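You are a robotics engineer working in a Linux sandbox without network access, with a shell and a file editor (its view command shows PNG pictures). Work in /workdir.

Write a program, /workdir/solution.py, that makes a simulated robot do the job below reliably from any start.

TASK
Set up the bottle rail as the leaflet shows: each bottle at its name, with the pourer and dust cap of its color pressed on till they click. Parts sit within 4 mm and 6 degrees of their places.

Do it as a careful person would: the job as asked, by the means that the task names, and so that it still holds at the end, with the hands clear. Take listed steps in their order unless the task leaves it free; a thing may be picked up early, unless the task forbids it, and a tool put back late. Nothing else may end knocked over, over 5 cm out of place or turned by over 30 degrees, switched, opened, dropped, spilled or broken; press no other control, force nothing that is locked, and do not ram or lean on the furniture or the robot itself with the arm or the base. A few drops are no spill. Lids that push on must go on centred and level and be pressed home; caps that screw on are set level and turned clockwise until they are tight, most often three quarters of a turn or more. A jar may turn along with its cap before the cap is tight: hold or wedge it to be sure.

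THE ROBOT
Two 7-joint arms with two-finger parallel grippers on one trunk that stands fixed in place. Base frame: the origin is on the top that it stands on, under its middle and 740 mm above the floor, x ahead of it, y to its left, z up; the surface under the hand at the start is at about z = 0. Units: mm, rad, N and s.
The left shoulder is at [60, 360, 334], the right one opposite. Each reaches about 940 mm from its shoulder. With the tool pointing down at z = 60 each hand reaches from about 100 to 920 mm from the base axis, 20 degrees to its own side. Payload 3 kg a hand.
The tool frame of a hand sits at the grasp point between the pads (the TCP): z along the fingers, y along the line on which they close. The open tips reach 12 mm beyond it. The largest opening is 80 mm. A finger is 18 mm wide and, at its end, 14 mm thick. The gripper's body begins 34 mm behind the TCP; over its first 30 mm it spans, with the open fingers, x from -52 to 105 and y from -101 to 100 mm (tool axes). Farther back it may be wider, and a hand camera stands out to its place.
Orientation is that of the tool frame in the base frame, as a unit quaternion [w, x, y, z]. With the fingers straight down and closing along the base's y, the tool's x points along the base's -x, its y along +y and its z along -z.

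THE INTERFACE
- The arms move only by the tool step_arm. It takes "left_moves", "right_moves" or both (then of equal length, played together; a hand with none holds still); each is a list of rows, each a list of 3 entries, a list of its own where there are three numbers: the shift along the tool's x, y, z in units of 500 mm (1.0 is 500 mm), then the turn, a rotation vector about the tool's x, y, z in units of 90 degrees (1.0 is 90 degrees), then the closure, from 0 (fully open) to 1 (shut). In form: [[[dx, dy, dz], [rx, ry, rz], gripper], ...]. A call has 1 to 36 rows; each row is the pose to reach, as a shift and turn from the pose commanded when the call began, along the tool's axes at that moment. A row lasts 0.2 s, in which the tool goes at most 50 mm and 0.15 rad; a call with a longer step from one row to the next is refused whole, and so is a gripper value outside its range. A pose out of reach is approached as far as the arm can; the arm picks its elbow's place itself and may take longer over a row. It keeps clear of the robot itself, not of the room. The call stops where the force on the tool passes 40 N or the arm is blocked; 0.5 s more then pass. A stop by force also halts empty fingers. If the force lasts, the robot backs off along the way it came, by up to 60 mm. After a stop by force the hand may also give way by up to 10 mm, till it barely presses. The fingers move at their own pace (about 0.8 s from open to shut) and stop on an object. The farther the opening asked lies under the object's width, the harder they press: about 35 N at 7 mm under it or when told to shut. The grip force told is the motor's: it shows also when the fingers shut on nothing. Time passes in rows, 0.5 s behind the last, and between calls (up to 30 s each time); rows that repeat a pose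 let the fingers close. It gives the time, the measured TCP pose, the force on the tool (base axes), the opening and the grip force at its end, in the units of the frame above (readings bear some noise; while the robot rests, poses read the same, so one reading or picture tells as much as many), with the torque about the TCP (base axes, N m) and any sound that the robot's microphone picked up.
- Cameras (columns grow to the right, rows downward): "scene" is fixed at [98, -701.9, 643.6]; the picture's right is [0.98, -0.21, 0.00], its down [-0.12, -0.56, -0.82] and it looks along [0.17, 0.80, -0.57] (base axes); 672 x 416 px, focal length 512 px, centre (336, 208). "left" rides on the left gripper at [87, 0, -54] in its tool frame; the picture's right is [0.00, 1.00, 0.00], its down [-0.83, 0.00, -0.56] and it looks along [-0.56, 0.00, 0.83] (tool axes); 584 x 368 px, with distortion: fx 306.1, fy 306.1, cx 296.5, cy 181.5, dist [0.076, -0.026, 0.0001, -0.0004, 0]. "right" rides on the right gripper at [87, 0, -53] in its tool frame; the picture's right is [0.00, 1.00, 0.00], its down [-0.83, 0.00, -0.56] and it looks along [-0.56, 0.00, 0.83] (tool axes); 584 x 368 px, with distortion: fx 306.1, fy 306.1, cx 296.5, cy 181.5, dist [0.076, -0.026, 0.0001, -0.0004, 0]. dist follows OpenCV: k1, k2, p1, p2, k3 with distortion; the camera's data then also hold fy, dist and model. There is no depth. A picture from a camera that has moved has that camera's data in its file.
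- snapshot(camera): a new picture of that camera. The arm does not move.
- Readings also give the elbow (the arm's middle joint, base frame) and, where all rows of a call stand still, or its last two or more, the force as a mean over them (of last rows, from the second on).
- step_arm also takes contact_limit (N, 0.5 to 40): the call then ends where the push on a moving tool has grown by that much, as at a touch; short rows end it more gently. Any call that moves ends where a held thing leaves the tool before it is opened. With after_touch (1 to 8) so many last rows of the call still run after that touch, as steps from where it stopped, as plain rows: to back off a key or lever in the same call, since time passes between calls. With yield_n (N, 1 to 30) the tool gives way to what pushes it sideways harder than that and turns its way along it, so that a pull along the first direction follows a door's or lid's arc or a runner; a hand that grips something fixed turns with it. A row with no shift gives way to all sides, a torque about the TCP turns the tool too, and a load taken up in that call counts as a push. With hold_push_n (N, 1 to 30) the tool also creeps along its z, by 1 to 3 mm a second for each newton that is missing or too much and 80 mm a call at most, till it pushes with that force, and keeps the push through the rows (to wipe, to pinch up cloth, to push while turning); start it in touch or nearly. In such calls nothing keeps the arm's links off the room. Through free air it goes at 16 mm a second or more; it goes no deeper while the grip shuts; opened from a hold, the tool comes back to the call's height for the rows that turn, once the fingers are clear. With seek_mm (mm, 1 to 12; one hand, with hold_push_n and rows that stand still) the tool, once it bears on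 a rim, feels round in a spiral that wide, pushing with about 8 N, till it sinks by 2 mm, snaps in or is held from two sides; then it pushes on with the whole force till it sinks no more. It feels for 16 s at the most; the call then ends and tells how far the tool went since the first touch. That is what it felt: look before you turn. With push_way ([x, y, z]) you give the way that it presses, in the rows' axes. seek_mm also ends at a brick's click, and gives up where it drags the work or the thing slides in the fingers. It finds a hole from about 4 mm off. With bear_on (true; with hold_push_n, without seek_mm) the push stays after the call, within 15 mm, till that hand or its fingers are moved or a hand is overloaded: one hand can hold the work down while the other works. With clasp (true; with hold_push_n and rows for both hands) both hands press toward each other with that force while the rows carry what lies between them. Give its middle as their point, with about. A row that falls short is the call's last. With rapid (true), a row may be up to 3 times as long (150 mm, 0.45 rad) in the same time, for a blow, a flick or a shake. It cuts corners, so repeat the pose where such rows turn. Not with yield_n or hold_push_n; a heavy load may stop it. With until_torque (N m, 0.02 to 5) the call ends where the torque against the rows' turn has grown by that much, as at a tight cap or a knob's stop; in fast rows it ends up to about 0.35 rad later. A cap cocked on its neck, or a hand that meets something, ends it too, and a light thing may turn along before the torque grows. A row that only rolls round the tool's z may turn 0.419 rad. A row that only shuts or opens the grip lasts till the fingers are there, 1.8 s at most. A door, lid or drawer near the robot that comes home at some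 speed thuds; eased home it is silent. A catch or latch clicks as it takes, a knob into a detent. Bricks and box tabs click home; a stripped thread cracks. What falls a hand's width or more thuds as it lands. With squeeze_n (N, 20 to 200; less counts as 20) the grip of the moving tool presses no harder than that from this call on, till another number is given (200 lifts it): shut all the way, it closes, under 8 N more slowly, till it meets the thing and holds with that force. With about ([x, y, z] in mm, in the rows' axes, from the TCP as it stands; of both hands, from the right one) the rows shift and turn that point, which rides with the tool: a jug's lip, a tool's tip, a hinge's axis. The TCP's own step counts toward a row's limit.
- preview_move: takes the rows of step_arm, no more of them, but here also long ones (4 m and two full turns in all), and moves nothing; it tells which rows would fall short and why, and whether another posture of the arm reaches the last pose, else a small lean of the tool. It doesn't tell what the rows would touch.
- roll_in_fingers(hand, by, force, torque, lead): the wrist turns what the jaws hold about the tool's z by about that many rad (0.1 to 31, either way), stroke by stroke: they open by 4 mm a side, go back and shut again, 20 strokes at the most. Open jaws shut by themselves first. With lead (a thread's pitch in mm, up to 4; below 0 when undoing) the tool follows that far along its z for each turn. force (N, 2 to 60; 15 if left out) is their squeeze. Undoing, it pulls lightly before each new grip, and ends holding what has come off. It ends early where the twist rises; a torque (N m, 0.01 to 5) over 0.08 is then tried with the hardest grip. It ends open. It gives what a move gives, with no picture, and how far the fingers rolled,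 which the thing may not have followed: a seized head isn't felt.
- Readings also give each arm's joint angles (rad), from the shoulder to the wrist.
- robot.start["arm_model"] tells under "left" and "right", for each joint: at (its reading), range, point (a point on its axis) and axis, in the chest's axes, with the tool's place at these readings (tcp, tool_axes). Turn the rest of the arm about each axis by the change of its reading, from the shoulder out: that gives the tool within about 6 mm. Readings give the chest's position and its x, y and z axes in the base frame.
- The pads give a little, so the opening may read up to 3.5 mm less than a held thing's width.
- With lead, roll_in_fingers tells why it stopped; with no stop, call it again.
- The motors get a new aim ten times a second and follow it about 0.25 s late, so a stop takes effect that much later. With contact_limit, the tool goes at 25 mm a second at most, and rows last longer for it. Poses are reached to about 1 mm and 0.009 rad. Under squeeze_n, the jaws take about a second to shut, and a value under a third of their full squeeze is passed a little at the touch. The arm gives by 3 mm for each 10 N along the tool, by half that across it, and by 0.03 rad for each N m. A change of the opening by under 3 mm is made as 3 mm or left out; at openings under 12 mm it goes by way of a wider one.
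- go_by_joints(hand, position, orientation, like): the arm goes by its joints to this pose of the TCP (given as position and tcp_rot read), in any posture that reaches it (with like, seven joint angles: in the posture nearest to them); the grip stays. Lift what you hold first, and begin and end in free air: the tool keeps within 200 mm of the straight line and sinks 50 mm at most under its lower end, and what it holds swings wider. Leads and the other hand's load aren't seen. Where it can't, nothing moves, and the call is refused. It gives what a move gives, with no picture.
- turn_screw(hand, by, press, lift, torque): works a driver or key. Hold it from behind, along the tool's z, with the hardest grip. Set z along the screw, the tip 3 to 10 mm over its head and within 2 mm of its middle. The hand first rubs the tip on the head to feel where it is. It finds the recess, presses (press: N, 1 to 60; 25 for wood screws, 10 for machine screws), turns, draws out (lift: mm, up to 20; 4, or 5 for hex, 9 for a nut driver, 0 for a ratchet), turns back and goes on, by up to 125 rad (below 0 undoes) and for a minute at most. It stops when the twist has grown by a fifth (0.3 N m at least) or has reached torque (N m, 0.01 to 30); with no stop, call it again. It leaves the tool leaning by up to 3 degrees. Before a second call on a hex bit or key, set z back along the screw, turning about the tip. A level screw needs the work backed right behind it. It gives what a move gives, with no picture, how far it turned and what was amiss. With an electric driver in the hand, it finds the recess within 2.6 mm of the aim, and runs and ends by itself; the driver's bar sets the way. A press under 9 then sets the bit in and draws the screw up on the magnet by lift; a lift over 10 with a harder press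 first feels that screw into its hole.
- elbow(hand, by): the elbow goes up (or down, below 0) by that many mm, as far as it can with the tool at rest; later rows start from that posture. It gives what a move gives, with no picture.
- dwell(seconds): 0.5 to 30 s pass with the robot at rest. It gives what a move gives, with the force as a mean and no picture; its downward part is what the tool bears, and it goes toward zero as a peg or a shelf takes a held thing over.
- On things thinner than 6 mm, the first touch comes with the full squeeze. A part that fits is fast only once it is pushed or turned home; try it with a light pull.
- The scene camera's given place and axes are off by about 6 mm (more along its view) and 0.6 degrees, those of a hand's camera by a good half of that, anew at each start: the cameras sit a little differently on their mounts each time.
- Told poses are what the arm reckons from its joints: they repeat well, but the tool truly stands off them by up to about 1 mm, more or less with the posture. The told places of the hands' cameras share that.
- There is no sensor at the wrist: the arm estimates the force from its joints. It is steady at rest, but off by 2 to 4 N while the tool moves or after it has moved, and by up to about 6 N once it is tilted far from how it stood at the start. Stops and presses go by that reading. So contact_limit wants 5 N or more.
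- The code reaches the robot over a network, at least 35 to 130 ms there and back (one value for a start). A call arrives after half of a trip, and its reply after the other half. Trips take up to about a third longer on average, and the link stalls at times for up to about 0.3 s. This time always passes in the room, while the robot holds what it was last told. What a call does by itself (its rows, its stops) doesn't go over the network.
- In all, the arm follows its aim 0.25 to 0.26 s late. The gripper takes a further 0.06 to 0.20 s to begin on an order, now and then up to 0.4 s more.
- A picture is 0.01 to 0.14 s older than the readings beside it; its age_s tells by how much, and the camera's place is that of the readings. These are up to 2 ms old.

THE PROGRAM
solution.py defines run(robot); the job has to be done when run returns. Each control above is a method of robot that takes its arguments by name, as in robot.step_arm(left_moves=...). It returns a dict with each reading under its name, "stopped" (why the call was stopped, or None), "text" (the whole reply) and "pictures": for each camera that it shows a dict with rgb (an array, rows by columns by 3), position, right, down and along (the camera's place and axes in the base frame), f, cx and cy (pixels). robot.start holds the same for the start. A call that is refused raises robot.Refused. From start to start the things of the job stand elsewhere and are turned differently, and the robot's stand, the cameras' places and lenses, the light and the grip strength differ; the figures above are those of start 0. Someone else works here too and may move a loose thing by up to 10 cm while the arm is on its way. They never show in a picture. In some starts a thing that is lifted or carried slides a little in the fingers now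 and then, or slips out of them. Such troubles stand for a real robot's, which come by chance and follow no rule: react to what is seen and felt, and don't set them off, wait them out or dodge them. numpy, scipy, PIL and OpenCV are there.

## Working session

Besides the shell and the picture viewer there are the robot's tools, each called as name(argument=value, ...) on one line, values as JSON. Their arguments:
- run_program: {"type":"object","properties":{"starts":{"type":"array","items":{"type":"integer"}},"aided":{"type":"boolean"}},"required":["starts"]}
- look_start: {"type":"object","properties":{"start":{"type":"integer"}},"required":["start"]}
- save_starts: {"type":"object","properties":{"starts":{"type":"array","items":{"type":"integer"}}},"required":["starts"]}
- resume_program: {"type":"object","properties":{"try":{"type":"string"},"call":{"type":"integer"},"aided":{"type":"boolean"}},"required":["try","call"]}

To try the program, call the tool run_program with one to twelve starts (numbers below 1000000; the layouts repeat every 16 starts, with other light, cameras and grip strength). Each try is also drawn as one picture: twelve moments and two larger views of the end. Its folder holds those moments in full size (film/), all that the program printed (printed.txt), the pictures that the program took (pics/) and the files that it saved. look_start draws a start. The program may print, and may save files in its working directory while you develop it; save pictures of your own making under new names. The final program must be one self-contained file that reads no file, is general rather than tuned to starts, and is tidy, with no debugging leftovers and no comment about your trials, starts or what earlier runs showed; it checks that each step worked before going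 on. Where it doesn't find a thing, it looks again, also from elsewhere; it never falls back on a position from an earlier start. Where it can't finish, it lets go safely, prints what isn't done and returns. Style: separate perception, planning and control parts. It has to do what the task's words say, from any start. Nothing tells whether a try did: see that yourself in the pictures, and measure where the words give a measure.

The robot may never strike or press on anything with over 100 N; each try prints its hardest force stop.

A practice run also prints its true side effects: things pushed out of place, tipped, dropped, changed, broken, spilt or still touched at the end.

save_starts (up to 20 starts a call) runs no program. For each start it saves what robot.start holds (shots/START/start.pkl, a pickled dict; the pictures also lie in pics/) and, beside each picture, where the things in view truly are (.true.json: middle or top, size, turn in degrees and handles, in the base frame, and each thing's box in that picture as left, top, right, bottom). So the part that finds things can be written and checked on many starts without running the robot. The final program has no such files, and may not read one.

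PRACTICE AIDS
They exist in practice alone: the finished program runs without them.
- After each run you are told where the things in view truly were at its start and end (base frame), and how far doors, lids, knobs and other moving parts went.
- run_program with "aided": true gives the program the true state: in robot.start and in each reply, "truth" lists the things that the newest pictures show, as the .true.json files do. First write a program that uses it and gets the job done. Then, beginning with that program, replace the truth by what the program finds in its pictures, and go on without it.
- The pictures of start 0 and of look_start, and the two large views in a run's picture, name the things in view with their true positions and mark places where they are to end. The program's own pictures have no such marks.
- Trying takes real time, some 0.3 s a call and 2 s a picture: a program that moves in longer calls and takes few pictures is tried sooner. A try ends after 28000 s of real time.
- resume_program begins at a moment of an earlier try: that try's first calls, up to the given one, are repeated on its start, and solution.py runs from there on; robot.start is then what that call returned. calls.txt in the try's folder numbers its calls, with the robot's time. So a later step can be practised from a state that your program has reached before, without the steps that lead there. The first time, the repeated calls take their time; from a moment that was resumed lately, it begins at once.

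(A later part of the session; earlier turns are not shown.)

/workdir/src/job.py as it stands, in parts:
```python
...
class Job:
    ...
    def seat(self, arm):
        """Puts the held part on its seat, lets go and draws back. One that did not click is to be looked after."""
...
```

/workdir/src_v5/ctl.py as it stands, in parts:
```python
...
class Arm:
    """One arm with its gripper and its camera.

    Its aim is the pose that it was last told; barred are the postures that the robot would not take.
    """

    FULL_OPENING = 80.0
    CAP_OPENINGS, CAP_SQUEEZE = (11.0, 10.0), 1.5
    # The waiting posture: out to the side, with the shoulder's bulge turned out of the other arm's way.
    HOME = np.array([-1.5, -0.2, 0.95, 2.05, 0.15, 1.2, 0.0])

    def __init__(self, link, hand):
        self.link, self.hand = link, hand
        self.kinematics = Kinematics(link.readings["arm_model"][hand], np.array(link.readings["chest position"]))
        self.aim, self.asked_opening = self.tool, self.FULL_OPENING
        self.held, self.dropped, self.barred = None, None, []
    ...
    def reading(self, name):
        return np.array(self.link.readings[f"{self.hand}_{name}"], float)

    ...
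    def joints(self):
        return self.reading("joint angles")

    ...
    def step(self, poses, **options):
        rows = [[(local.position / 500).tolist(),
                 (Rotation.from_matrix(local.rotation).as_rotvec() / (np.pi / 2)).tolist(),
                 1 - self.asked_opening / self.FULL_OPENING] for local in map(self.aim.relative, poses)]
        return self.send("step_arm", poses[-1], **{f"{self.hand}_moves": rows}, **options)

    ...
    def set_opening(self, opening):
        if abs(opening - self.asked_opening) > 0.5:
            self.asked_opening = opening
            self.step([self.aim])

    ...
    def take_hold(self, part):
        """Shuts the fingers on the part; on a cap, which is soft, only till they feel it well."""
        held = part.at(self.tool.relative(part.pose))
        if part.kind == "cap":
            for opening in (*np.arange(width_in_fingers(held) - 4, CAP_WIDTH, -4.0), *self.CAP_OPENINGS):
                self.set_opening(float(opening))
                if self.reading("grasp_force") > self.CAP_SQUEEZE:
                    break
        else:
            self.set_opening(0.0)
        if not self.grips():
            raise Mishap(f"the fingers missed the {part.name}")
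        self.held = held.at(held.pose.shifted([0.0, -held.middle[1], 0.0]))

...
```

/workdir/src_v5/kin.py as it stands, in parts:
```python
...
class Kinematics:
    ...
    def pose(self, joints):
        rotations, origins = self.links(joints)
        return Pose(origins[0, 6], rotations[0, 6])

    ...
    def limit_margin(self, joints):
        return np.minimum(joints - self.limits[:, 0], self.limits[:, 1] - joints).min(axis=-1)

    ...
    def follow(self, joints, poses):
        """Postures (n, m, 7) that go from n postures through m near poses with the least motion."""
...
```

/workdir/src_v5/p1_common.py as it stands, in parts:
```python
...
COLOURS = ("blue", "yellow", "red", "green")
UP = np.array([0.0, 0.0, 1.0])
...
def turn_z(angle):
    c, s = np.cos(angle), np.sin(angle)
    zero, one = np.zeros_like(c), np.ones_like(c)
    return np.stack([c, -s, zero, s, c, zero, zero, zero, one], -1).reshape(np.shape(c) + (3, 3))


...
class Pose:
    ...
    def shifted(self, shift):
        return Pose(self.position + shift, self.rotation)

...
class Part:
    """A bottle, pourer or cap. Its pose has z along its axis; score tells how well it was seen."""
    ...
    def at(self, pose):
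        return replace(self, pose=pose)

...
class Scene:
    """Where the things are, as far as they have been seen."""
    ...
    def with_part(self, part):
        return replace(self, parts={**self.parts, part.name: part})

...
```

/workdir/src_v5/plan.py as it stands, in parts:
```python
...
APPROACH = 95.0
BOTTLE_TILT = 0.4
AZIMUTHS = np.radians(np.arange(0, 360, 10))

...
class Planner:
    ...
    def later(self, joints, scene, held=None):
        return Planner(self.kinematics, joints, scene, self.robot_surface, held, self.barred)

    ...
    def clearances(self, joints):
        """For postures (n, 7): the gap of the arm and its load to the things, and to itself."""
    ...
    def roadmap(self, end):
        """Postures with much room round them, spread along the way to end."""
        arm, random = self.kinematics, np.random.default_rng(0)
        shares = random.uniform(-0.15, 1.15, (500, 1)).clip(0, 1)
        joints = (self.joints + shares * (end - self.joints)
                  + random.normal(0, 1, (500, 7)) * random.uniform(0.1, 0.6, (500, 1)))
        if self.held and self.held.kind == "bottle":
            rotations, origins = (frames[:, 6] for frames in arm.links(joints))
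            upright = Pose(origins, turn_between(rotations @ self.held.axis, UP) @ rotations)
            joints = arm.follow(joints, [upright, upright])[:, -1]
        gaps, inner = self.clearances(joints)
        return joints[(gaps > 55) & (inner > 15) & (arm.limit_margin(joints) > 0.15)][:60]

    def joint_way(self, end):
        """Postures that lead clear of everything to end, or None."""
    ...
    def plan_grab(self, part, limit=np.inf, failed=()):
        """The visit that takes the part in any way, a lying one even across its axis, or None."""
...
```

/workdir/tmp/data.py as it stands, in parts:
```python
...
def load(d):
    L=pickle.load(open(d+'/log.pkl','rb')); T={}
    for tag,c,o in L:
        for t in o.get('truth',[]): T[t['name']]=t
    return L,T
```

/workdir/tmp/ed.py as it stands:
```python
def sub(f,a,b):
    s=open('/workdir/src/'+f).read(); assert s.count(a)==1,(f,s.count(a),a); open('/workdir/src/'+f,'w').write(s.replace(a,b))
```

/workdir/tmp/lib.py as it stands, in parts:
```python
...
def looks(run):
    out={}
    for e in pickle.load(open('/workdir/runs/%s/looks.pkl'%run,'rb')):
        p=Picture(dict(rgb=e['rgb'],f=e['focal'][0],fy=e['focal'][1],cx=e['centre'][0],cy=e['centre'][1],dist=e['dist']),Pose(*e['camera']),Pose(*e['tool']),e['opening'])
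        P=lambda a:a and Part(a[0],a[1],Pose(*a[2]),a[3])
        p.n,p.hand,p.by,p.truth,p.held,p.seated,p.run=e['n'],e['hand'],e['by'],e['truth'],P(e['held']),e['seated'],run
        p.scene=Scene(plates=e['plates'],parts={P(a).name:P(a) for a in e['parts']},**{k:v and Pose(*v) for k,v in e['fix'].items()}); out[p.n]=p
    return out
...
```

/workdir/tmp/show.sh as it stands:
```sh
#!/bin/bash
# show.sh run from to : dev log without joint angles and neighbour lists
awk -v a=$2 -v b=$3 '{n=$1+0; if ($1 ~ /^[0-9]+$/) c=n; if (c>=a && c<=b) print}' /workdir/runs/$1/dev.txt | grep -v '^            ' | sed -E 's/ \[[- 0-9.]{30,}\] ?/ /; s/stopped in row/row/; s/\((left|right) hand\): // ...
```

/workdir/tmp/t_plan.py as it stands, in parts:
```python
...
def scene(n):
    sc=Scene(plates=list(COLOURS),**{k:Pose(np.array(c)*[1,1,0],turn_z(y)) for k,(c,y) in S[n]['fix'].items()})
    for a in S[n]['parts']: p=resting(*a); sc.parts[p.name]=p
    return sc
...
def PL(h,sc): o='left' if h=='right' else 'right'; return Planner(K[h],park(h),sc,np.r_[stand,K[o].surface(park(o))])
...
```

```bash
cd /workdir; for s in 1005 1004; do echo "# $s"; paste <(grep '^r' runs/033_start$s/probe.txt | sort -s -k2,2) <(grep '^l' runs/033_start$s/probe.txt| sort -s -k2,2) ; done
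```

```text
# 1005
r 11.0   9.6/ 7.1               11.5/ 2.8   11.5/ 3.4 	l 11.0  11.5/ 3.7               11.5/ 4.0   11.5/ 3.6 
r 11.0  10.7/ 9.2!  13.7/ 0.1   11.5/ 2.4   11.5/ 3.0 	l 11.0  11.1/ 3.2   11.1/ 3.2   11.1/ 2.8   11.1/ 2.9 
r 11.0  11.5/ 2.7               11.5/ 3.4   11.5/ 3.3 	l 11.0  13.3/10.4               13.7/15.6   13.7/15.3 
r 11.0  10.0/ 6.2   11.5/ 3.2   11.5/ 2.4   11.5/ 2.2 	l 11.0  12.9/ 9.3   13.7/15.5   13.7/16.0   13.7/15.0 
r 11.0  10.0/ 5.3                9.2/ 8.5    9.2/ 8.4 	l 11.0  13.7/17.2               13.7/17.2   13.7/17.6 
r 11.0  10.4/ 4.8    9.6/ 6.7   11.5/ 2.9   11.5/ 2.9 	l 11.0  13.7/17.6   13.7/18.0   13.7/17.7   13.7/17.7 
r 11.0  11.5/ 2.7               11.5/ 2.1   11.5/ 2.5 	l 11.0  13.7/16.5               13.7/17.4   13.7/17.4 
r 11.0  11.5/ 2.9   11.5/ 3.1   11.5/ 3.3   11.5/ 2.5 	l 11.0  13.7/17.2   13.7/17.0   13.7/17.0   13.7/17.4 
r 11.0  13.7/ 0.0               11.5/ 3.5   11.5/ 3.2 	l 11.0  12.6/ 7.9               13.7/14.9   13.7/15.0 
r 11.0   9.6/ 6.2   11.5/ 2.5   11.5/ 2.9   11.5/ 2.5 	l 11.0  13.7/15.2   13.7/15.1   13.7/14.9   13.7/16.0 
r 11.5  11.8/ 2.5               11.8/ 2.1   11.8/ 1.6 	l 11.5  13.3/ 9.2               13.7/13.3   13.7/13.6 
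r 11.5  10.4/ 5.0   10.4/ 4.8   10.4/ 4.6   10.4/ 4.4 	l 11.5  13.7/11.5   13.7/12.2   13.7/12.0   13.7/12.1 
r 11.5  12.2/ 3.9               11.8/ 2.1   11.8/ 1.5 	l 11.5  13.7/12.7               13.7/13.0   13.7/13.6 
r 11.5  10.0/ 5.2   10.0/ 4.7   10.0/ 4.8   10.0/ 5.3 	l 11.5  13.7/13.2   13.7/12.9   13.7/12.4   13.7/12.9 
r 11.5  12.2/ 4.0               11.8/ 2.6   12.2/ 4.4 	l 11.5  13.7/11.7               13.7/12.4   13.7/12.2 
r 11.5  10.7/ 4.2   10.7/ 3.6   10.7/ 3.9   10.7/ 4.2 	l 11.5  13.7/12.1   13.7/12.1   13.7/12.8   13.7/12.5 
r 11.5  11.8/ 2.1               11.8/ 1.8   11.8/ 1.4 	l 11.5  13.7/12.2               13.7/11.8   13.7/12.2 
r 11.5  10.0/ 5.2   10.0/ 5.2   10.0/ 5.2   10.0/ 5.1 	l 11.5  13.7/12.6   13.7/12.0   13.7/12.3   13.7/11.7 
r 11.5  11.8/ 2.1               12.2/ 3.2   11.8/ 2.9 	l 11.5  13.7/11.9               13.7/12.7   13.7/12.6 
r 11.5  11.8/ 1.7   11.8/ 2.2   11.8/ 2.5   11.8/ 1.9 	l 11.5  13.3/14.2   13.7/15.3   13.7/15.2   13.7/15.4 
r 12.0  11.5/ 3.1               11.5/ 2.3   11.5/ 3.5 	l 12.0  12.9/ 6.1               13.7/ 8.5   13.7/ 8.6 
r 12.0  10.7/ 4.2   10.7/ 4.4   10.7/ 3.7   10.7/ 3.6 	l 12.0  13.3/ 6.3   13.7/ 8.4   13.7/ 9.1   13.7/ 8.8 
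r 12.0  10.7/ 3.9               10.7/ 3.5   10.7/ 2.6 	l 12.0  12.9/ 5.9               13.7/ 8.1   13.7/ 9.0 
r 12.0  12.2/ 1.7   12.2/ 1.6   12.2/ 1.2   12.2/ 1.5 	l 12.0  13.3/ 6.7   13.7/ 8.4   13.7/ 8.8   13.7/ 8.5 
r 12.0  12.2/ 2.3!              12.2/ 1.8   12.2/ 1.7 	l 12.0  13.7/ 8.7               13.7/ 8.5   13.7/ 8.5 
r 12.0  10.7/ 3.7   10.7/ 4.0   10.7/ 4.1   10.7/ 4.0 	l 12.0  13.7/ 8.8   13.7/ 8.1   13.7/ 8.9   13.7/ 8.9 
r 12.0  12.6/ 1.7               12.6/ 1.9   12.6/ 1.6 	l 12.0  13.3/ 7.5               13.7/ 8.7   13.7/ 8.8 
r 12.0  11.1/ 3.3   11.1/ 3.1   11.1/ 3.7   11.1/ 3.3 	l 12.0  12.9/ 5.2   13.7/ 8.0   13.7/ 8.5   13.7/ 9.0 
r 12.0  12.6/ 3.1               12.2/ 2.2   12.2/ 1.6 	l 12.0  12.9/ 6.4               13.7/ 9.2   13.7/ 8.7 
r 12.0  11.1/ 3.6   11.1/ 3.2   11.1/ 3.1   11.1/ 3.6 	l 12.0  13.3/ 7.1   13.7/ 9.0   13.7/ 8.1   13.7/ 8.6 
r 12.5  11.1/ 2.9               11.1/ 2.3   11.1/ 3.1 	l 12.5  13.7/ 8.8               13.7/ 8.9   13.7/ 8.8 
r 12.5  12.9/ 3.9   12.9/ 3.7   12.9/ 2.5   12.9/ 2.8 	l 12.5  13.7/ 8.3   13.7/ 9.1   13.7/ 8.3   13.7/ 9.0 
r 12.5  12.9/ 2.8               12.9/ 2.6   12.9/ 3.8 	l 12.5  13.7/ 9.1               13.7/ 8.9   13.7/ 9.2 
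r 12.5  11.1/ 2.7   11.1/ 3.0   11.1/ 3.4   11.1/ 2.6 	l 12.5  13.7/17.4   13.7/ 8.7   13.7/ 8.6   13.7/ 9.0 
r 12.5  11.5/ 1.8               11.5/ 3.5   11.5/ 2.8 	l 12.5  11.1/ 3.6               11.1/ 4.1   11.1/ 3.6 
r 12.5  13.3/ 3.5   13.3/ 3.3   13.3/ 2.1   12.9/ 2.7 	l 12.5  13.7/ 8.0   13.7/ 7.6   13.7/ 7.7   13.7/ 7.4 
r 12.5  12.6/ 1.8               12.6/ 1.8   12.6/ 2.4 	l 12.5  14.1/ 6.0               14.1/ 5.9   14.1/ 6.6 
r 12.5  12.9/ 2.4   12.9/ 0.2   12.9/ 2.1   12.9/ 1.6 	l 12.5  13.7/ 8.8   13.7/ 8.9   13.7/ 8.6   13.7/ 8.5 
r 12.5  12.9/ 3.4               12.6/ 1.8   12.6/ 2.2 	l 12.5  13.7/ 9.4               13.7/10.0   13.7/10.0 
r 12.5  12.9/ 1.2   12.6/ 1.9   12.9/ 3.2   12.6/ 0.7 	l 12.5  13.7/ 8.8   13.7/ 8.5   13.7/ 8.6   13.7/ 8.6 
# 1004
r 11.0  12.1/ 2.6               12.1/ 3.0   12.1/ 2.5 	l 11.0  12.1/ 3.2               12.1/ 2.7   12.1/ 2.4 
r 11.0  12.1/ 2.2   12.1/ 2.1   12.1/ 2.1   12.1/ 1.8 	l 11.0  12.1/ 2.0   12.3/ 2.2   13.6/ 5.7   13.9/ 7.5 
r 11.0  11.7/ 2.4               11.7/ 2.3   11.7/ 2.8 	l 11.0  13.9/ 7.0               13.9/ 6.3   13.9/ 6.6 
r 11.0  11.7/ 2.3   11.7/ 2.5   11.7/ 2.4   11.7/ 2.2 	l 11.0  13.9/ 7.1   13.9/ 6.5   13.9/ 6.3   13.9/ 6.7 
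r 11.0  11.9/ 1.9               11.9/ 2.0   12.1/ 2.6 	l 11.0  13.9/ 6.6               13.9/ 6.3   13.9/ 6.3 
r 11.0  12.1/ 1.9   11.0/ 0.0!  11.9/ 1.8   11.9/ 2.4 	l 11.0  13.2/ 4.7   13.9/ 6.8   13.9/ 6.6   13.9/ 6.8 
r 11.0  10.3/ 4.6               10.3/ 4.7   11.7/ 3.3 	l 11.0  13.9/ 6.9               13.9/ 6.3   13.9/ 6.8 
r 11.0  11.7/ 2.4   11.7/ 2.5   11.7/ 2.8   11.7/ 2.7 	l 11.0  13.9/ 7.0   13.9/ 7.4   13.9/ 6.9   13.9/ 7.3 
r 11.0  11.9/ 2.0               11.9/ 2.5   12.1/ 3.0 	l 11.0  12.8/ 3.9               13.9/ 6.8   13.9/ 6.7 
r 11.0  12.1/ 2.6   12.1/ 2.2   12.3/ 3.3   12.1/ 2.5 	l 11.0  13.2/ 5.5   13.9/ 7.3   13.9/ 6.1   13.9/ 6.9 
r 11.5  12.1/ 1.9               12.3/ 2.6   12.1/ 1.8 	l 11.5  13.9/ 4.5               13.9/ 4.8   13.9/ 5.1 
r 11.5  12.5/ 2.9   12.3/ 2.6   12.5/ 2.6   12.1/ 2.3 	l 11.5  13.9/ 4.7   13.9/ 4.7   13.9/ 4.5   13.9/ 4.0 
r 11.5  12.8/ 2.5               12.8/ 2.5   12.5/ 1.2 	l 11.5  13.9/ 4.4               13.9/ 4.5   13.9/ 4.6 
r 11.5  12.8/ 2.0   12.8/ 1.8   12.8/ 2.7   13.0/ 2.4 	l 11.5  13.4/ 4.0   13.9/ 4.8   13.9/ 4.7   13.9/ 4.5 
r 11.5  11.0/ 3.9               11.0/ 3.5   11.0/ 3.5 	l 11.5  13.6/ 4.2               13.9/ 4.6   13.9/ 4.7 
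r 11.5  11.0/ 3.2   11.0/ 3.8   11.0/ 3.9   11.0/ 3.4 	l 11.5  13.9/ 6.7   13.9/ 5.8   13.9/ 6.0   13.9/ 6.5 
r 11.5  12.3/ 1.6               12.3/ 1.8   12.5/ 2.9 	l 11.5  13.9/ 5.1               13.9/ 4.6   13.9/ 4.8 
r 11.5  13.0/ 1.2   12.5/ 2.1   13.0/ 2.5   13.0/ 3.0 	l 11.5  13.9/ 6.2   13.9/ 7.0   13.9/ 6.9   13.9/ 7.1 
r 11.5  11.2/ 3.4               11.2/ 3.0   11.2/ 2.9 	l 11.5  11.9/ 2.5!              13.9/ 5.9   13.9/ 7.0 
r 11.5  12.3/ 2.8   12.3/ 3.3   12.1/ 1.5   12.1/ 1.7 	l 11.5  13.4/ 3.8   13.9/ 4.4   13.9/ 4.6   13.9/ 4.6 
r 12.0  11.4/ 3.4               11.2/ 2.9   11.2/ 2.5 	l 12.0  13.4/ 4.0               13.9/ 4.5   13.9/ 4.6 
r 12.0  11.4/ 2.4   11.4/ 2.4   11.4/ 2.6   11.4/ 2.5 	l 12.0  13.9/ 4.7   13.9/ 4.8   13.9/ 5.0   13.9/ 4.2 
r 12.0  11.4/ 2.7               11.4/ 2.7   11.4/ 2.2 	l 12.0  13.9/ 4.8               13.9/ 4.7   13.9/ 4.5 
r 12.0  11.4/ 2.8   11.4/ 3.1   11.4/ 2.9   11.4/ 2.9 	l 12.0  13.9/ 5.1   13.9/ 4.5   13.9/ 4.8   13.9/ 3.9 
r 12.0  13.0/ 2.8               13.2/ 3.1   13.0/ 2.7 	l 12.0  13.9/ 4.8               13.9/ 4.8   13.9/ 4.8 
r 12.0  13.2/ 2.3   13.0/ 1.5   13.2/ 2.3   13.0/ 1.8 	l 12.0  13.6/ 3.8   13.9/ 4.6   13.9/ 4.8   13.9/ 4.8 
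r 12.0  13.2/ 2.6               13.0/ 1.8   13.0/ 1.6 	l 12.0  13.6/ 4.2               13.9/ 5.3   13.9/ 4.9 
r 12.0  13.4/ 3.2   12.8/ 2.0   13.2/ 2.4   13.2/ 2.2 	l 12.0  13.2/ 3.6   13.9/ 4.9   13.9/ 4.6   13.9/ 4.8 
r 12.0  13.4/ 3.5               13.2/ 2.7   13.0/ 2.3 	l 12.0  13.9/ 4.6               13.9/ 5.1   13.9/ 4.2 
r 12.0  12.8/ 1.7   13.0/ 2.1   13.2/ 2.2   12.5/ 1.7 	l 12.0  13.6/ 3.9   13.9/ 5.2   13.9/ 4.6   13.9/ 4.7 
r 12.5  13.4/ 1.9               13.2/ 2.3   13.4/ 2.0 	l 12.5  13.9/ 4.7               13.9/ 4.4   13.9/ 4.6 
r 12.5  13.4/ 1.8   13.2/ 1.9   13.4/ 2.5   13.4/ 2.2 	l 12.5  13.9/ 9.7   13.9/ 3.9   13.9/ 4.8   13.9/ 4.5 
r 12.5  13.4/ 2.3               13.6/ 2.6   13.6/ 2.8 	l 12.5  13.9/ 4.2               13.9/ 3.7   13.9/ 3.7 
r 12.5  13.9/ 2.8   13.9/ 3.3   13.9/ 2.6   13.9/ 2.7 	l 12.5  13.9/ 3.4   13.9/ 3.3   13.9/ 3.2   13.9/ 3.0 
r 12.5  13.0/ 1.9               13.0/ 2.0   13.2/ 2.5 	l 12.5  13.9/ 3.0               13.9/ 3.1   13.9/ 2.9 
r 12.5  13.4/ 2.3   13.2/ 1.4   13.2/ 1.9   13.2/ 2.4 	l 12.5  13.9/ 3.1   13.9/ 3.0   13.9/ 3.2   13.9/ 3.6 
r 12.5  12.1/ 2.6               11.9/ 2.4   11.9/ 2.5 	l 12.5  13.9/ 3.9               13.9/ 3.6   13.9/ 3.9 
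r 12.5  11.7/ 2.1   11.7/ 2.3   11.7/ 2.4   12.1/ 3.6 	l 12.5  13.9/ 3.5   13.9/ 3.4   13.9/ 3.2   13.9/ 3.2 
r 12.5  12.3/ 3.9               11.7/ 2.8   11.9/ 2.3 	l 12.5  13.9/ 4.1               13.9/ 4.6   13.9/ 4.9 
r 12.5  11.4/ 2.5   11.4/ 3.1   11.4/ 3.0   11.4/ 3.5 	l 12.5  13.9/ 9.6   13.9/ 4.6   13.9/ 4.9   13.9/ 5.0 
```

```bash
cd /workdir; for s in 1006 1002; do echo "# $s"; paste <(grep '^r' runs/033_start$s/probe.txt | sort -s -k2,2) <(grep '^l' runs/033_start$s/probe.txt| sort -s -k2,2) | head -30; done
```

```text
# 1006
r 11.0  11.5/ 3.4               11.5/ 3.5   11.5/ 3.4 	l 11.0  11.7/ 2.6               11.7/ 2.6   11.7/ 1.9 
r 11.0  11.5/ 2.7   11.5/ 2.5   11.5/ 2.6   11.5/ 2.8 	l 11.0  11.5/ 2.6   11.5/ 2.9   11.5/ 2.8   11.5/ 2.5 
r 11.0  11.5/ 2.9               11.5/ 2.3   11.5/ 2.5 	l 11.0   9.9/ 6.0               11.7/ 2.3   11.8/ 2.9 
r 11.0  11.4/ 2.3   11.4/ 3.3   11.4/ 2.7   11.4/ 2.4 	l 11.0  11.5/ 2.7   11.5/ 2.6   11.5/ 2.6   11.5/ 2.8 
r 11.0  11.7/ 8.7               10.2/ 5.3   10.2/ 5.2 	l 11.0  11.1/ 3.2                9.8/ 7.0   11.8/ 3.4 
r 11.0  11.5/ 2.3   11.5/ 3.1   11.5/ 2.8   11.5/ 2.6 	l 11.0  11.4/ 2.5   11.4/ 2.3   11.4/ 2.4   11.4/ 2.5 
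r 11.0  13.7/ 1.7!              10.7/ 4.5   11.8/ 3.9 	l 11.0  11.5/ 2.7               11.4/ 2.8   11.4/ 2.8 
r 11.0  11.4/ 2.9   11.4/ 2.5   11.4/ 2.7   11.4/ 2.7 	l 11.0  11.2/ 2.4   11.2/ 3.4   11.2/ 3.6   11.2/ 3.1 
r 11.0  12.0/ 3.4               11.7/ 2.8   11.8/ 3.0 	l 11.0  11.5/ 1.9               11.5/ 2.4   11.5/ 2.6 
r 11.0  11.5/ 3.2   11.5/ 2.8   11.5/ 3.0   11.5/ 2.2 	l 11.0  11.4/ 2.5   11.4/ 2.9   11.4/ 1.9   11.4/ 2.9 
r 11.5  12.4/ 3.1               12.2/ 1.8   12.6/ 3.7 	l 11.5  12.2/ 2.4               12.4/ 3.6   12.3/ 2.7 
r 11.5  11.8/ 1.6   11.8/ 1.8   11.8/ 3.0   11.8/ 2.3 	l 11.5  11.8/ 2.0   11.8/ 2.6   11.8/ 1.9   11.8/ 2.5 
r 11.5  12.3/ 2.1               12.2/ 2.8   12.2/ 2.4 	l 11.5  12.2/ 2.6               12.2/ 2.5   12.4/ 3.4 
r 11.5  11.8/ 2.3   11.8/ 2.6   12.0/ 2.4   11.8/ 2.3 	l 11.5  10.2/ 4.0   10.2/ 5.2   10.2/ 4.9   10.2/ 5.2 
r 11.5  10.2/ 5.5               10.2/ 5.5   10.0/ 5.6 	l 11.5  12.4/ 2.8               12.2/ 2.1   12.6/ 3.9 
r 11.5  12.0/ 2.5   11.8/ 2.5   11.8/ 2.4   12.2/ 3.0 	l 11.5  11.1/ 3.9   11.1/ 2.5   11.1/ 3.8   11.1/ 3.1 
r 11.5  12.2/ 2.8               12.4/ 3.7   12.3/ 2.9 	l 11.5  12.0/ 2.6               12.3/ 3.7   12.4/ 3.7 
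r 11.5  11.1/ 3.3   10.9/ 3.1   10.9/ 3.2   11.1/ 3.2 	l 11.5  11.8/ 1.9   11.8/ 1.7   11.8/ 2.8   12.2/ 3.2 
r 11.5  12.2/ 2.2               12.3/ 2.7   12.4/ 2.7 	l 11.5  12.2/ 2.3               12.2/ 2.2   12.2/ 2.5 
r 11.5  12.4/ 3.0   12.2/ 2.2   12.4/ 3.2   12.2/ 2.0 	l 11.5  12.0/ 2.2   12.0/ 1.6   12.0/ 2.3   12.4/ 3.7 
r 12.0  12.6/ 2.3               13.0/ 3.1   12.4/ 1.7 	l 12.0  12.6/ 2.2               12.4/ 2.6   12.9/ 3.4 
r 12.0  12.8/ 4.0   12.3/ 2.5   12.4/ 2.0   12.2/ 2.3 	l 12.0  12.8/ 3.8   12.2/ 1.9   12.4/ 3.3   12.2/ 2.7 
r 12.0  12.8/ 2.7               12.8/ 2.7   12.8/ 2.5 	l 12.0  10.7/ 4.4               10.7/ 3.6   10.7/ 4.1 
r 12.0  12.8/ 2.2   12.6/ 2.6   12.8/ 2.5   12.8/ 2.1 	l 12.0  12.4/ 2.5   12.4/ 2.5   12.6/ 3.3   12.8/ 4.0 
r 12.0  12.8/ 2.3               12.9/ 2.1   13.0/ 3.1 	l 12.0  10.9/ 3.4               10.9/ 3.5   10.9/ 3.0 
r 12.0  12.3/ 2.4   12.3/ 1.9   12.6/ 3.2   12.6/ 2.5 	l 12.0  11.2/ 4.4   11.2/ 3.1   11.1/ 3.4   11.1/ 3.3 
r 12.0  11.5/ 3.0               11.5/ 2.1   11.5/ 3.1 	l 12.0  11.2/ 3.3               11.2/ 3.1   11.2/ 3.4 
r 12.0  12.2/ 1.8   12.2/ 1.6   12.2/ 1.7   12.8/ 3.7 	l 12.0  10.5/ 4.1   10.5/ 4.3   10.5/ 4.5   10.5/ 4.1 
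r 12.0  11.1/ 3.3               11.2/ 3.2   11.2/ 2.9 	l 12.0  11.1/ 3.1               11.1/ 3.1   11.1/ 2.6 
r 12.0  11.2/ 3.0   11.2/ 3.2   11.2/ 3.3   11.2/ 2.4 	l 12.0  11.1/ 3.0   11.1/ 3.6   11.1/ 2.3   11.2/ 3.0 
# 1002
	l 11.0  11.6/ 2.3               11.6/ 2.7   11.6/ 2.1 
	l 11.0  11.6/ 2.8   11.6/ 2.0   11.6/ 2.4   11.6/ 2.1 
	l 11.0  11.6/ 3.0               11.6/ 3.2   11.6/ 2.8 
	l 11.0  11.6/ 2.5   11.6/ 2.6   11.6/ 2.5   11.6/ 2.6 
	l 11.0  12.2/ 3.1               12.2/ 3.5   12.2/ 3.2 
	l 11.0  10.2/ 4.9!  10.2/ 4.8   12.9/ 0.3   11.9/ 2.4 
	l 11.0  11.2/ 3.0               11.2/ 3.2   11.2/ 2.7 
	l 11.0  11.2/ 3.3   11.2/ 3.5   11.2/ 2.8    7.5/17.2!
	l 11.0  11.6/ 2.8               11.6/ 2.3   11.9/ 3.4 
	l 11.0  11.6/ 2.6   11.6/ 2.0   11.6/ 2.6   11.9/ 2.8 
	l 11.5  12.2/ 2.8               12.2/ 2.8   11.9/ 2.4 
	l 11.5  12.2/ 2.3   12.2/ 2.9   12.6/ 3.3   12.2/ 2.4 
	l 11.5  12.2/ 1.6               12.9/ 3.5   12.2/ 2.5 
	l 11.5  12.9/ 3.4   12.9/ 2.8   12.9/ 2.9   12.2/ 2.1 
	l 11.5  10.9/ 2.9               10.9/ 3.4   10.9/ 3.6 
	l 11.5  11.2/ 2.8   11.2/ 3.7   11.2/ 3.3   11.2/ 3.2 
	l 11.5  10.5/ 4.3               10.5/ 4.3   10.5/ 4.4 
	l 11.5  10.9/ 3.4   10.9/ 3.0   10.9/ 3.2   10.9/ 3.3 
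	l 11.5  10.5/ 4.6               10.5/ 4.5   10.5/ 4.9 
	l 11.5  12.2/ 1.4   12.2/ 2.0   12.2/ 1.7   12.2/ 2.5 
	l 12.0  11.2/ 2.7               11.2/ 2.9   11.2/ 3.4 
	l 12.0  11.2/ 2.7   11.2/ 2.9   11.2/ 2.7   11.2/ 2.9 
	l 12.0  11.6/ 2.3               11.6/ 2.5   11.6/ 2.9 
	l 12.0  11.2/ 3.4   11.2/ 3.0   11.2/ 2.5   11.2/ 2.9 
	l 12.0  11.9/ 2.2               12.2/ 2.7   12.6/ 3.5!
	l 12.0  11.2/ 3.3   11.2/ 3.4   11.2/ 2.8   11.2/ 2.5 
	l 12.0  12.6/ 0.8               12.6/ 0.8   12.6/ 1.4 
	l 12.0  12.6/ 2.5   12.2/ 2.0   12.2/ 2.0   12.6/ 2.7 
	l 12.0  12.2/ 1.6               12.6/ 2.5   12.2/ 2.1 
	l 12.0  11.2/ 2.7   11.2/ 2.8   11.2/ 3.0   11.2/ 3.3 
```

```bash
cd /workdir/tmp
python3 - <<'EOF'
from ed import sub
sub('ctl.py','CAP_OPENINGS, CAP_SQUEEZE = (11.0, 10.0), 1.5','CAP_OPENING, CAP_SQUEEZE = 11.7, 1.5')
sub('ctl.py','''CAP_WIDTH, -4.0), *self.CAP_OPENINGS):
                self.set_opening(float(opening))
                if self.reading("grasp_force") > self.CAP_SQUEEZE:
                    break
''','''CAP_WIDTH + 0.5, -4.0), self.CAP_OPENING):
                self.set_opening(float(opening))
                if self.reading("grasp_force") > self.CAP_SQUEEZE:
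                    break
            else:
                self.step([self.aim])
''')
EOF
cat lib.py; cat t_plan.py | head -40
```

```text
import sys,os; sys.path.insert(0,'/workdir/tmp')
from data import *; from base import q2R
from mont import mont
for f in ('p1_common.py','see1.py','see2.py','see3.py','see4.py','kin.py','obst.py','plan.py','ctl.py','job.py'):
    if os.path.exists('/workdir/src/'+f): exec(compile(open('/workdir/src/'+f).read(),'/workdir/src/'+f,'exec'))
np.set_printoptions(suppress=True,linewidth=200)
def told(p): 
    R=np.array([p['right'],p['down'],p['along']]).T; u,_,v=np.linalg.svd(R); return Pose(np.array(p['position'],float),u@v)
def tcp(o,h): return Pose(np.array(o[h+'_position']),q2R(o[h+'_tcp_rot']))
def calibrated(L,start=None,verbose=False):
    """list of pictures with .tag .hand .truth"""
    o0=start or L[-1][2]; out=[]; M={}
    for h in ('left','right'):
        p=o0['pictures'][h]; t=tcp(o0,h).relative(told(p)); m,s=calibrate_mount(Picture(p,t,ORIGIN,o0[h+'_gripper_width'])); M[h]=(t,m)
        if verbose: print(h,np.round(m.position,1),round(s,2),end=' ')
    for tag,h,o in L:
        if h not in M: continue
        t,m=M[h]; p=o['pictures'][h]; tool=tcp(o,h); pic=Picture(p,tool.carry(m),tool,o.get(h+'_gripper_width',80)); pic.tag,pic.hand,pic.truth=tag,h,{x['name']:x for x in o.get('truth',[])}; out.append(pic)
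    return out
def draw(pic,pose,edges,z=4,box=None,im=None):
    if im is None: im=cv2.resize(np.clip(pic.rgb,0,255).astype(np.uint8)[...,::-1],None,fx=z,fy=z,interpolation=cv2.INTER_CUBIC)
    for e in edges:
        for u in pic.project(pose.to_base(e.points)): cv2.circle(im,tuple(np.round((u+.5)*z-.5).astype(int).tolist()),1,(255,0,255),-1)
    return im if box is None else im[max(0,box[1])*z:box[3]*z,max(0,box[0])*z:box[2]*z]
def ortho(pic,o,ex,ey,xr,yr,res,step=5):
    from cam import grid
    X,Y=np.meshgrid(np.arange(xr[0],xr[1],res),np.arange(yr[1],yr[0],-res)); uv=pic.project(np.array(o)+X[...,None]*ex+Y[...,None]*ey).astype(np.float32)
    return grid(cv2.remap(np.clip(pic.rgb,0,255).astype(np.uint8)[...,::-1],uv[...,0],uv[...,1],cv2.INTER_CUBIC),xr,yr,res,step)
BN={'blue':'light rum','yellow':'gold rum','red':'dark rum','green':'lime juice'}
def tname(kind,c): return 'small %s bottle'%BN[c] if kind=='bottle' else c+(' pourer' if kind=='pourer' else ' dust cap')
def perr(p,t):
    c=p.point(p.shape.length/2); yaw=np.degrees(np.arctan2(p.axis[1],p.axis[0])); tilt=np.degrees(np.arccos(p.axis[2]))
    return c-t['centre'],tilt-t['tilt'],((yaw-t['yaw']+180)%360-180 if p.kind=='cap' and t['tilt']>45 else 0)
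def looks(run):
    out={}
    for e in pickle.load(open('/workdir/runs/%s/looks.pkl'%run,'rb')):
        p=Picture(dict(rgb=e['rgb'],f=e['focal'][0],fy=e['focal'][1],cx=e['centre'][0],cy=e['centre'][1],dist=e['dist']),Pose(*e['camera']),Pose(*e['tool']),e['opening'])
        P=lambda a:a and Part(a[0],a[1],Pose(*a[2]),a[3])
        p.n,p.hand,p.by,p.truth,p.held,p.seated,p.run=e['n'],e['hand'],e['by'],e['truth'],P(e['held']),e['seated'],run
        p.scene=Scene(plates=e['plates'],parts={P(a).name:P(a) for a in e['parts']},**{k:v and Pose(*v) for k,v in e['fix'].items()}); out[p.n]=p
    return out
def snapto(part,pic):
    """the part moved to its true centre"""
    t=pic.truth[tname(part.kind,part.colour)]; return part.at(part.pose.shifted(np.array(t['centre'])-part.point(part.shape.length/2)))
def overlay(pic,parts,z=2,pads=True):
    im=draw(pic,ORIGIN,[],z)
    if pads: im=draw(pic,pic.tool,pad_outline(pic.opening),z,im=im)
    for p in parts: im=draw(pic,p.pose,part_outline(p,pic),z,im=im)
    cv2.putText(im,'%s %s'%(pic.run[:3],pic.n),(5,25),0,.8,(255,255,255),2); return im
def held_looks(kind=None):
    out=[]
    for e in pickle.load(open('/workdir/runs/held/looks.pkl','rb')):
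        if kind and e['held'][0]!=kind: continue
        p=Picture(dict(rgb=e['rgb'],f=e['focal'][0],fy=e['focal'][1],cx=e['centre'][0],cy=e['centre'][1],dist=e['dist']),Pose(*e['camera']),Pose(*e['tool']),e['opening'])
        P=lambda a:a and Part(a[0],a[1],Pose(*a[2]),a[3])
        p.n,p.hand,p.by,p.truth,p.held,p.seated,p.run=e['n'],e['hand'],e['by'],e['truth'],P(e['held']),e['seated'],e['run']
        p.scene=Scene(plates=e['plates'],parts={P(a).name:P(a) for a in e['parts']},**{k:v and Pose(*v) for k,v in e['fix'].items()}); out.append(p)
    return out
def crop(p,parts=(),z=3,box=(226,175,366,315),text=''):
    im=draw(p,ORIGIN,[],z)
    for q in parts:
        s=held_view(p,q); P=squeezed(q,p.opening); im=draw(s,P,part_outline(q.at(P),s),z,im=im)
    im=np.ascontiguousarray(im[box[1]*z:box[3]*z,box[0]*z:box[2]*z]); cv2.putText(im,'%s %s %s'%(p.run[4:].replace('start','s'),p.n,text),(3,16),0,.55,(255,255,255),2); return im
def sheet(ims,cols,name='v.png'):
    ims=list(ims)
    while len(ims)%cols: ims.append(ims[0]*0)
    cv2.imwrite(name,np.vstack([np.hstack(ims[i:i+cols]) for i in range(0,len(ims),cols)]))
from lib import *
import time
S=pickle.load(open('scenes.pkl','rb')); K={h:Kinematics(S['model'][h],np.array([0,0,334.])) for h in ('left','right')}
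stand=stand_surface([k.shoulder for k in K.values()])
def scene(n):
    sc=Scene(plates=list(COLOURS),**{k:Pose(np.array(c)*[1,1,0],turn_z(y)) for k,(c,y) in S[n]['fix'].items()})
    for a in S[n]['parts']: p=resting(*a); sc.parts[p.name]=p
    return sc
def park(h):
    return Arm.HOME
def slant(part,v):
    a=v.goal.relative(part.pose).rotation[:,2]; return np.degrees(np.arctan2(-a[0],-a[2]))
def PL(h,sc): o='left' if h=='right' else 'right'; return Planner(K[h],park(h),sc,np.r_[stand,K[o].surface(park(o))])
def direct(sc,p):
    best=bh=None
    for h in (('left','right') if p.kind=='bottle' else ('right','left')):
        if best and best.cost<2.5: break
        v=PL(h,sc).plan_take(p,best.cost-.5 if best else np.inf)
        if v: best,bh=v,h
    return best,bh
def job(n):
    sc=scene(n); out='%2d'%n; t0=time.time()
    for kind in SHAPES:
        out+=' '; todo=list(COLOURS); again=[]
        while todo:
            c=todo.pop(0); p=sc.parts[c+' '+kind]; best,bh=direct(sc,p)
            if best and best.cost<4.5:
                if best.cost>3: out+='|%s%s%s l%.0f s%.0f h%d o%d c%.1f w%d '%(c[0],kind[0],bh[0].upper(),np.degrees(best.grasp.lean),slant(p,best),best.grasp.height,best.opening,best.cost,len(best.waypoints))
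            elif c not in again: again.append(c); todo.append(c); continue
            else:
                out+='|%s%s HARD %s %s '%(c[0],kind[0],best and round(best.cost,1),p.middle[:2].round()); t1=time.time()
                G=[(v.cost,h,v) for h in K for v in [PL(h,sc).plan_grab(p)] if v]
                if G:
                    _,h,v=min(G); out+=h[0]+' a%.0f l%.0f h%d c%.1f '%(np.degrees(v.grasp.azimuth),np.degrees(v.grasp.lean),v.grasp.height,v.cost); t2=time.time()
                    m=plan_move_aside(p,PL(h,sc).later(v.posture,sc.without(p),v.grasp.hold(p)),[PL(k,sc) for k in ('right','left')])
                    out+='-> %s %.0fs+%.0fs '%(m and m.middle[:2].round(),t2-t1,time.time()-t2)
                else: out+='NO GRAB'
            sc.parts[p.name]=p.at(Pose(sc.seat(p),np.eye(3)))
    return out+' %.0fs'%(time.time()-t0)
if __name__=='__main__':
```

```bash
cd /workdir/tmp; cat > t_home.py <<'EOF'
from t_plan import *
import glob
def cases(run):
    for e in pickle.load(open('/workdir/runs/%s/looks.pkl'%run,'rb')):
        if e['fix']['rail'] is None or e['held'] or 'joints' not in e: continue
        P=lambda a:a and Part(a[0],a[1],Pose(*a[2]),a[3])
        sc=Scene(plates=e['plates'],parts={P(a).name:P(a) for a in e['parts']},**{k:v and Pose(*v) for k,v in e['fix'].items()})
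        yield e['n'],e['hand'],e['joints'],sc,e['by']
def one(run):
    out=[];cnt=0;t0=time.time()
    for n,h,q,sc,by in cases(run):
        if by[-1] not in ('sight','view'): continue
        pl=PL(h,sc).later(q,sc); w=pl.joint_way(Arm.HOME); cnt+=1
        if not w: out.append((n,h,K[h].pose(q).position.round(),by[-1],pl.clearances(q)[0].round()))
    return run,cnt,round(time.time()-t0),out
if __name__=='__main__':
    from multiprocessing import Pool
    for r in Pool(2).imap(one,sorted(os.path.basename(p) for p in glob.glob('/workdir/runs/031_*'))): print(r,flush=True)
EOF
export OMP_NUM_THREADS=1 OPENBLAS_NUM_THREADS=1; python3 t_home.py
```

```text
('031_start1000', 21, 1, [(529, 'left', array([  99., -187.,  105.]), 'sight', array([38.]))])
('031_start1001', 17, 1, [])
('031_start1002', 20, 1, [])
('031_start1003', 21, 1, [])
('031_start1004', 23, 1, [])
('031_start1005', 24, 1, [])
('031_start1006', 21, 1, [])
('031_start1007', 23, 1, [])
('031_start1008', 23, 1, [])
('031_start1009', 17, 1, [])
```

```bash
cd /workdir/tmp; python3 - <<'EOF'
from ed import sub
sub('plan.py','''        """Postures with much room round them, spread along the way to end."""''','''        """Postures to pass on the way to end: straight over both ends, and spread where there is much room."""''')
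sub('plan.py','''        return joints[(gaps > 55) & (inner > 15) & (arm.limit_margin(joints) > 0.15)][:60]
''','''        spread = joints[(gaps > 55) & (inner > 15) & (arm.limit_margin(joints) > 0.15)][:60]
        over = np.concatenate([arm.follow(posture, [arm.pose(posture).shifted(rise * UP) for rise in RISES])[0]
                               for posture in (self.joints, end)])
        return np.vstack([spread, over[arm.limit_margin(over) > 0.1]])
''')
sub('plan.py','''BOTTLE_TILT = 0.4
''','''RISES = (70.0, 140.0, 210.0, 280.0)
BOTTLE_TILT = 0.4
''')
EOF
cat > t_home2.py <<'EOF'
from t_plan import *
def one(n):
    sc=scene(n); out=[]; cnt=0; t0=time.time(); rng=np.random.default_rng(n)
    for kind in ('bottle','pourer'):
        for c in COLOURS:
            p=sc.parts[c+' '+kind]; sc.parts[p.name]=p.at(Pose(sc.seat(p),np.eye(3)))
    caps=[sc.parts[c+' cap'] for c in COLOURS]
    for h in K:
        for p in caps:
            for _ in range(2):
                p2=p.at(Pose(p.pose.position+np.r_[rng.uniform(-60,60,2),0],turn_z(rng.uniform(0,7))@p.pose.rotation)); s2=sc.with_part(p2)
                v=PL(h,s2).plan_grab(p2,5.0)
                if not v: continue
                q=K[h].follow(v.waypoints[-1],v.way_in[::-1])[0,-1]; cnt+=1
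                if not PL(h,s2).later(q,s2).joint_way(Arm.HOME): out.append((h,K[h].pose(q).position.round(),bool(PL(h,s2).later(v.waypoints[-1],s2).joint_way(Arm.HOME))))
    return n,cnt,round(time.time()-t0),out
if __name__=='__main__':
    from multiprocessing import Pool
    for r in Pool(2).imap(one,range(16)): print(r,flush=True)
EOF
export OMP_NUM_THREADS=1 OPENBLAS_NUM_THREADS=1; python3 t_home.py; python3 t_home2.py
```

```text
('031_start1000', 21, 1, [])
('031_start1001', 17, 1, [])
('031_start1002', 20, 1, [])
('031_start1003', 21, 1, [])
('031_start1004', 23, 1, [])
('031_start1005', 24, 1, [])
('031_start1006', 21, 1, [])
('031_start1007', 23, 1, [])
('031_start1008', 23, 1, [])
('031_start1009', 17, 1, [])
(0, 13, 76, [])
(1, 15, 87, [])
(2, 14, 85, [])
(3, 15, 102, [('left', array([-375.,  272.,  309.]), True)])
(4, 16, 91, [])
(5, 14, 80, [])
(6, 16, 84, [])
(7, 16, 102, [])
(8, 13, 76, [])
(9, 15, 102, [])
(10, 14, 105, [])
(11, 16, 86, [])
Still running in the background as job /tmp/bash_jobs.1000/5daee306b18f (pid 9607).
```

```bash
cd /workdir; grep -n "choose.*bottle" runs/031_start1000/dev.txt runs/031_start1008/dev.txt | cut -c1-170; tmp/show.sh 031_start1000 44 80 190
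```

```text
runs/031_start1000/dev.txt:32:==== choose left blue bottle [358. 373.  72.]  az 190 lean 30 h 143 open 48 cost 1.0 cpu 7
runs/031_start1000/dev.txt:62:==== choose left yellow bottle [466. 157.  72.]  az 150 lean 15 h 143 open 48 cost 0.3 cpu 5
runs/031_start1000/dev.txt:139:==== choose left green bottle [574. 353.  72.]  az 170 lean 0 h 143 open 48 cost 0.4 cpu 5
runs/031_start1000/dev.txt:186:==== choose left yellow bottle [471. 156.  72.]  az 170 lean 0 h 143 open 48 cost 0.5 cpu 6
runs/031_start1000/dev.txt:220:==== choose right red bottle [176. 219.  72.]  az 100 lean 15 h 143 open 48 cost 1.0 cpu 6
runs/031_start1008/dev.txt:33:==== choose right yellow bottle [438. 213.  73.]  az 100 lean 0 h 143 open 48 cost 0.3 cpu 8
runs/031_start1008/dev.txt:68:==== choose right red bottle [307. 267.  72.]  az 100 lean 15 h 143 open 48 cost 0.6 cpu 12
runs/031_start1008/dev.txt:100:==== choose right green bottle [395. 326.  72.]  az 120 lean 15 h 143 open 48 cost 0.5 cpu 10
runs/031_start1008/dev.txt:129:==== choose right blue bottle [262. 374.  72.]  az 160 lean 30 h 143 open 48 cost 1.4 cpu 8
runs/031_start1008/dev.txt:208:==== choose right blue bottle [262. 373.  75.]  az 160 lean 45 h 143 open 48 cost 1.4 cpu 6
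 44   79   st l 3  [272.8, 131.7, 201.9] F [1.2, -0.5, -4.0] w 26.9 37.8 
 46   80 measure_held blue bottle 0.89 shift [-0.1 -0.1  0.1] turn 0.1 err(depth,lat,z) [-0.7 -0.3  1.4] tilt 0/1
 46   80 measure_rail 1.00 n6 shift [ 3.3 -1.2  0. ] true [276.0, 17.0, 25.0] got [277.7  17.3   0. ]
 46   80 push_home goal [272.7 131.6 150.3] slant 28
 47   82   st l 1  [272.8, 131.7, 202.1] F [1.1, -0.4, -4.2] w 26.9 37.6 
 48   86   st l 20 8.0 [273.0, 131.4, 153.1] F [2.0, -1.2, -4.3] w 26.9 38.3  STOP row 20 limit
 49   87   st l 1  [273.0, 131.4, 153.0] F [1.2, -1.3, -2.0] w 47.6 0.0 
 50   88   st l 2  [272.6, 132.1, 182.3] F [1.4, -1.6, -1.6] w 47.6 0.1 
 52   89   (truth moved) small light rum bottle [274.0, 130.0, 136.0] -> [276.0, 128.0, 86.0] 0
 52   89 measure_seated blue bottle 0.69 shift [ 1.5 -1.1 -0.1] err(depth,lat,z) [ 0.1 -0.4 -0.6] tilt 0/0
 53   90   st l 4  [272.4, 132.4, 295.0] F [0.8, -1.1, -2.9] w 47.6 0.1 
 53   90 
==== choose left yellow bottle [466. 157.  72.]  az 150 lean 15 h 143 open 48 cost 0.3 cpu 5
 54   97   gj l [488. 144. 235.] dq 0.44 dt 6.2 off 0.12 
 55   98   st l 1  [487.6, 143.9, 234.8] F [0.7, -0.3, -0.6] w 47.6 0.2 
 57   98 find_parts 
 58  100   st l 2  [476.8, 149.8, 179.9] F [0.3, 0.2, -1.0] w 47.6 0.1 
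 61  102   st l 1  [474.6, 152.1, 172.1] F [0.0, -0.3, -0.4] w 47.6 0.1 
 62  104   st l 6 8.0 [467.8, 155.4, 142.7] F [0.3, -0.4, -0.1] w 47.6 0.0 
 62  104 take_hold 0.68 err(depth,lat,z) [ 0.  -0.5 -0.6] tilt 0/0
 63  105   st l 1  [467.8, 155.3, 142.8] F [0.3, -0.6, 0.2] w 26.5 37.9 
 64  107   st l 8  [467.6, 155.4, 338.0] F [1.5, -0.2, -4.7] w 26.5 37.8 
 65  109   gj l [330.  36. 330.] dq 0.20 dt 2.1 off 0.02 
 66  110   gj l [275.  56. 296.] dq 0.22 dt 1.1 off 0.03 
 68  111 measure_held yellow bottle 0.77 shift [ 0.  -0.3 -0.5] turn 0.2 err(depth,lat,z) [-0.   0.3  0.2] tilt 0/0
 69  113   st l 3  [274.2, 55.8, 237.3] F [1.0, -0.3, -3.4] w 26.5 37.5 
 71  114 measure_held yellow bottle 0.82 shift [-0.1  0.1  0. ] turn 0.1 err(depth,lat,z) [-0.6 -0.   0.7] tilt 0/0
 71  114 measure_rail 0.91 n36 shift [ 3.6 -1.4  0. ] true [276.0, 17.0, 25.0] got [278.   17.1   0. ]
 72  116   st l 3  [274.2, 55.9, 202.2] F [0.4, -0.8, -3.5] w 26.5 38.1 
 74  117 measure_held yellow bottle 0.73 shift [-0.2  0.2  0.1] turn 0.1 err(depth,lat,z) [ 0.4 -0.8  0.7] tilt 0/0
 74  117 measure_rail 0.83 n92 shift [ 3.5 -1.1  0. ] true [276.0, 17.0, 25.0] got [277.9  17.3   0. ]
 74  117 push_home goal [274.5  55.4 150.3] slant 15
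 75  119   st l 1  [274.2, 56.0, 202.5] F [0.1, -0.7, -3.8] w 26.5 38.6 
 76  121   st l 20 8.0 [274.8, 54.9, 185.7] F [1.3, -0.7, -3.1] w 26.5 37.7  STOP row 8 limit
 77  122   st l 1  [274.0, 55.8, 201.9] F [1.3, -0.6, -4.5] w 26.5 38.0 
 78  123   st l 2  [274.2, 55.6, 201.9] F [1.0, -0.6, -4.3] w 26.5 37.2 
 80  124 measure_held yellow bottle 0.72 shift [-0.5  0.   0.1] turn 0.2 err(depth,lat,z) [ 0.5 -0.5  0.1] tilt 0/1
 80  124 measure_rail 0.85 n56 shift [ 2.8 -1.1  0. ] true [276.0, 17.0, 25.0] got [277.2  17.3   0. ]
 80  124 push_home goal [272.5  53.1 150.3] slant 15
```

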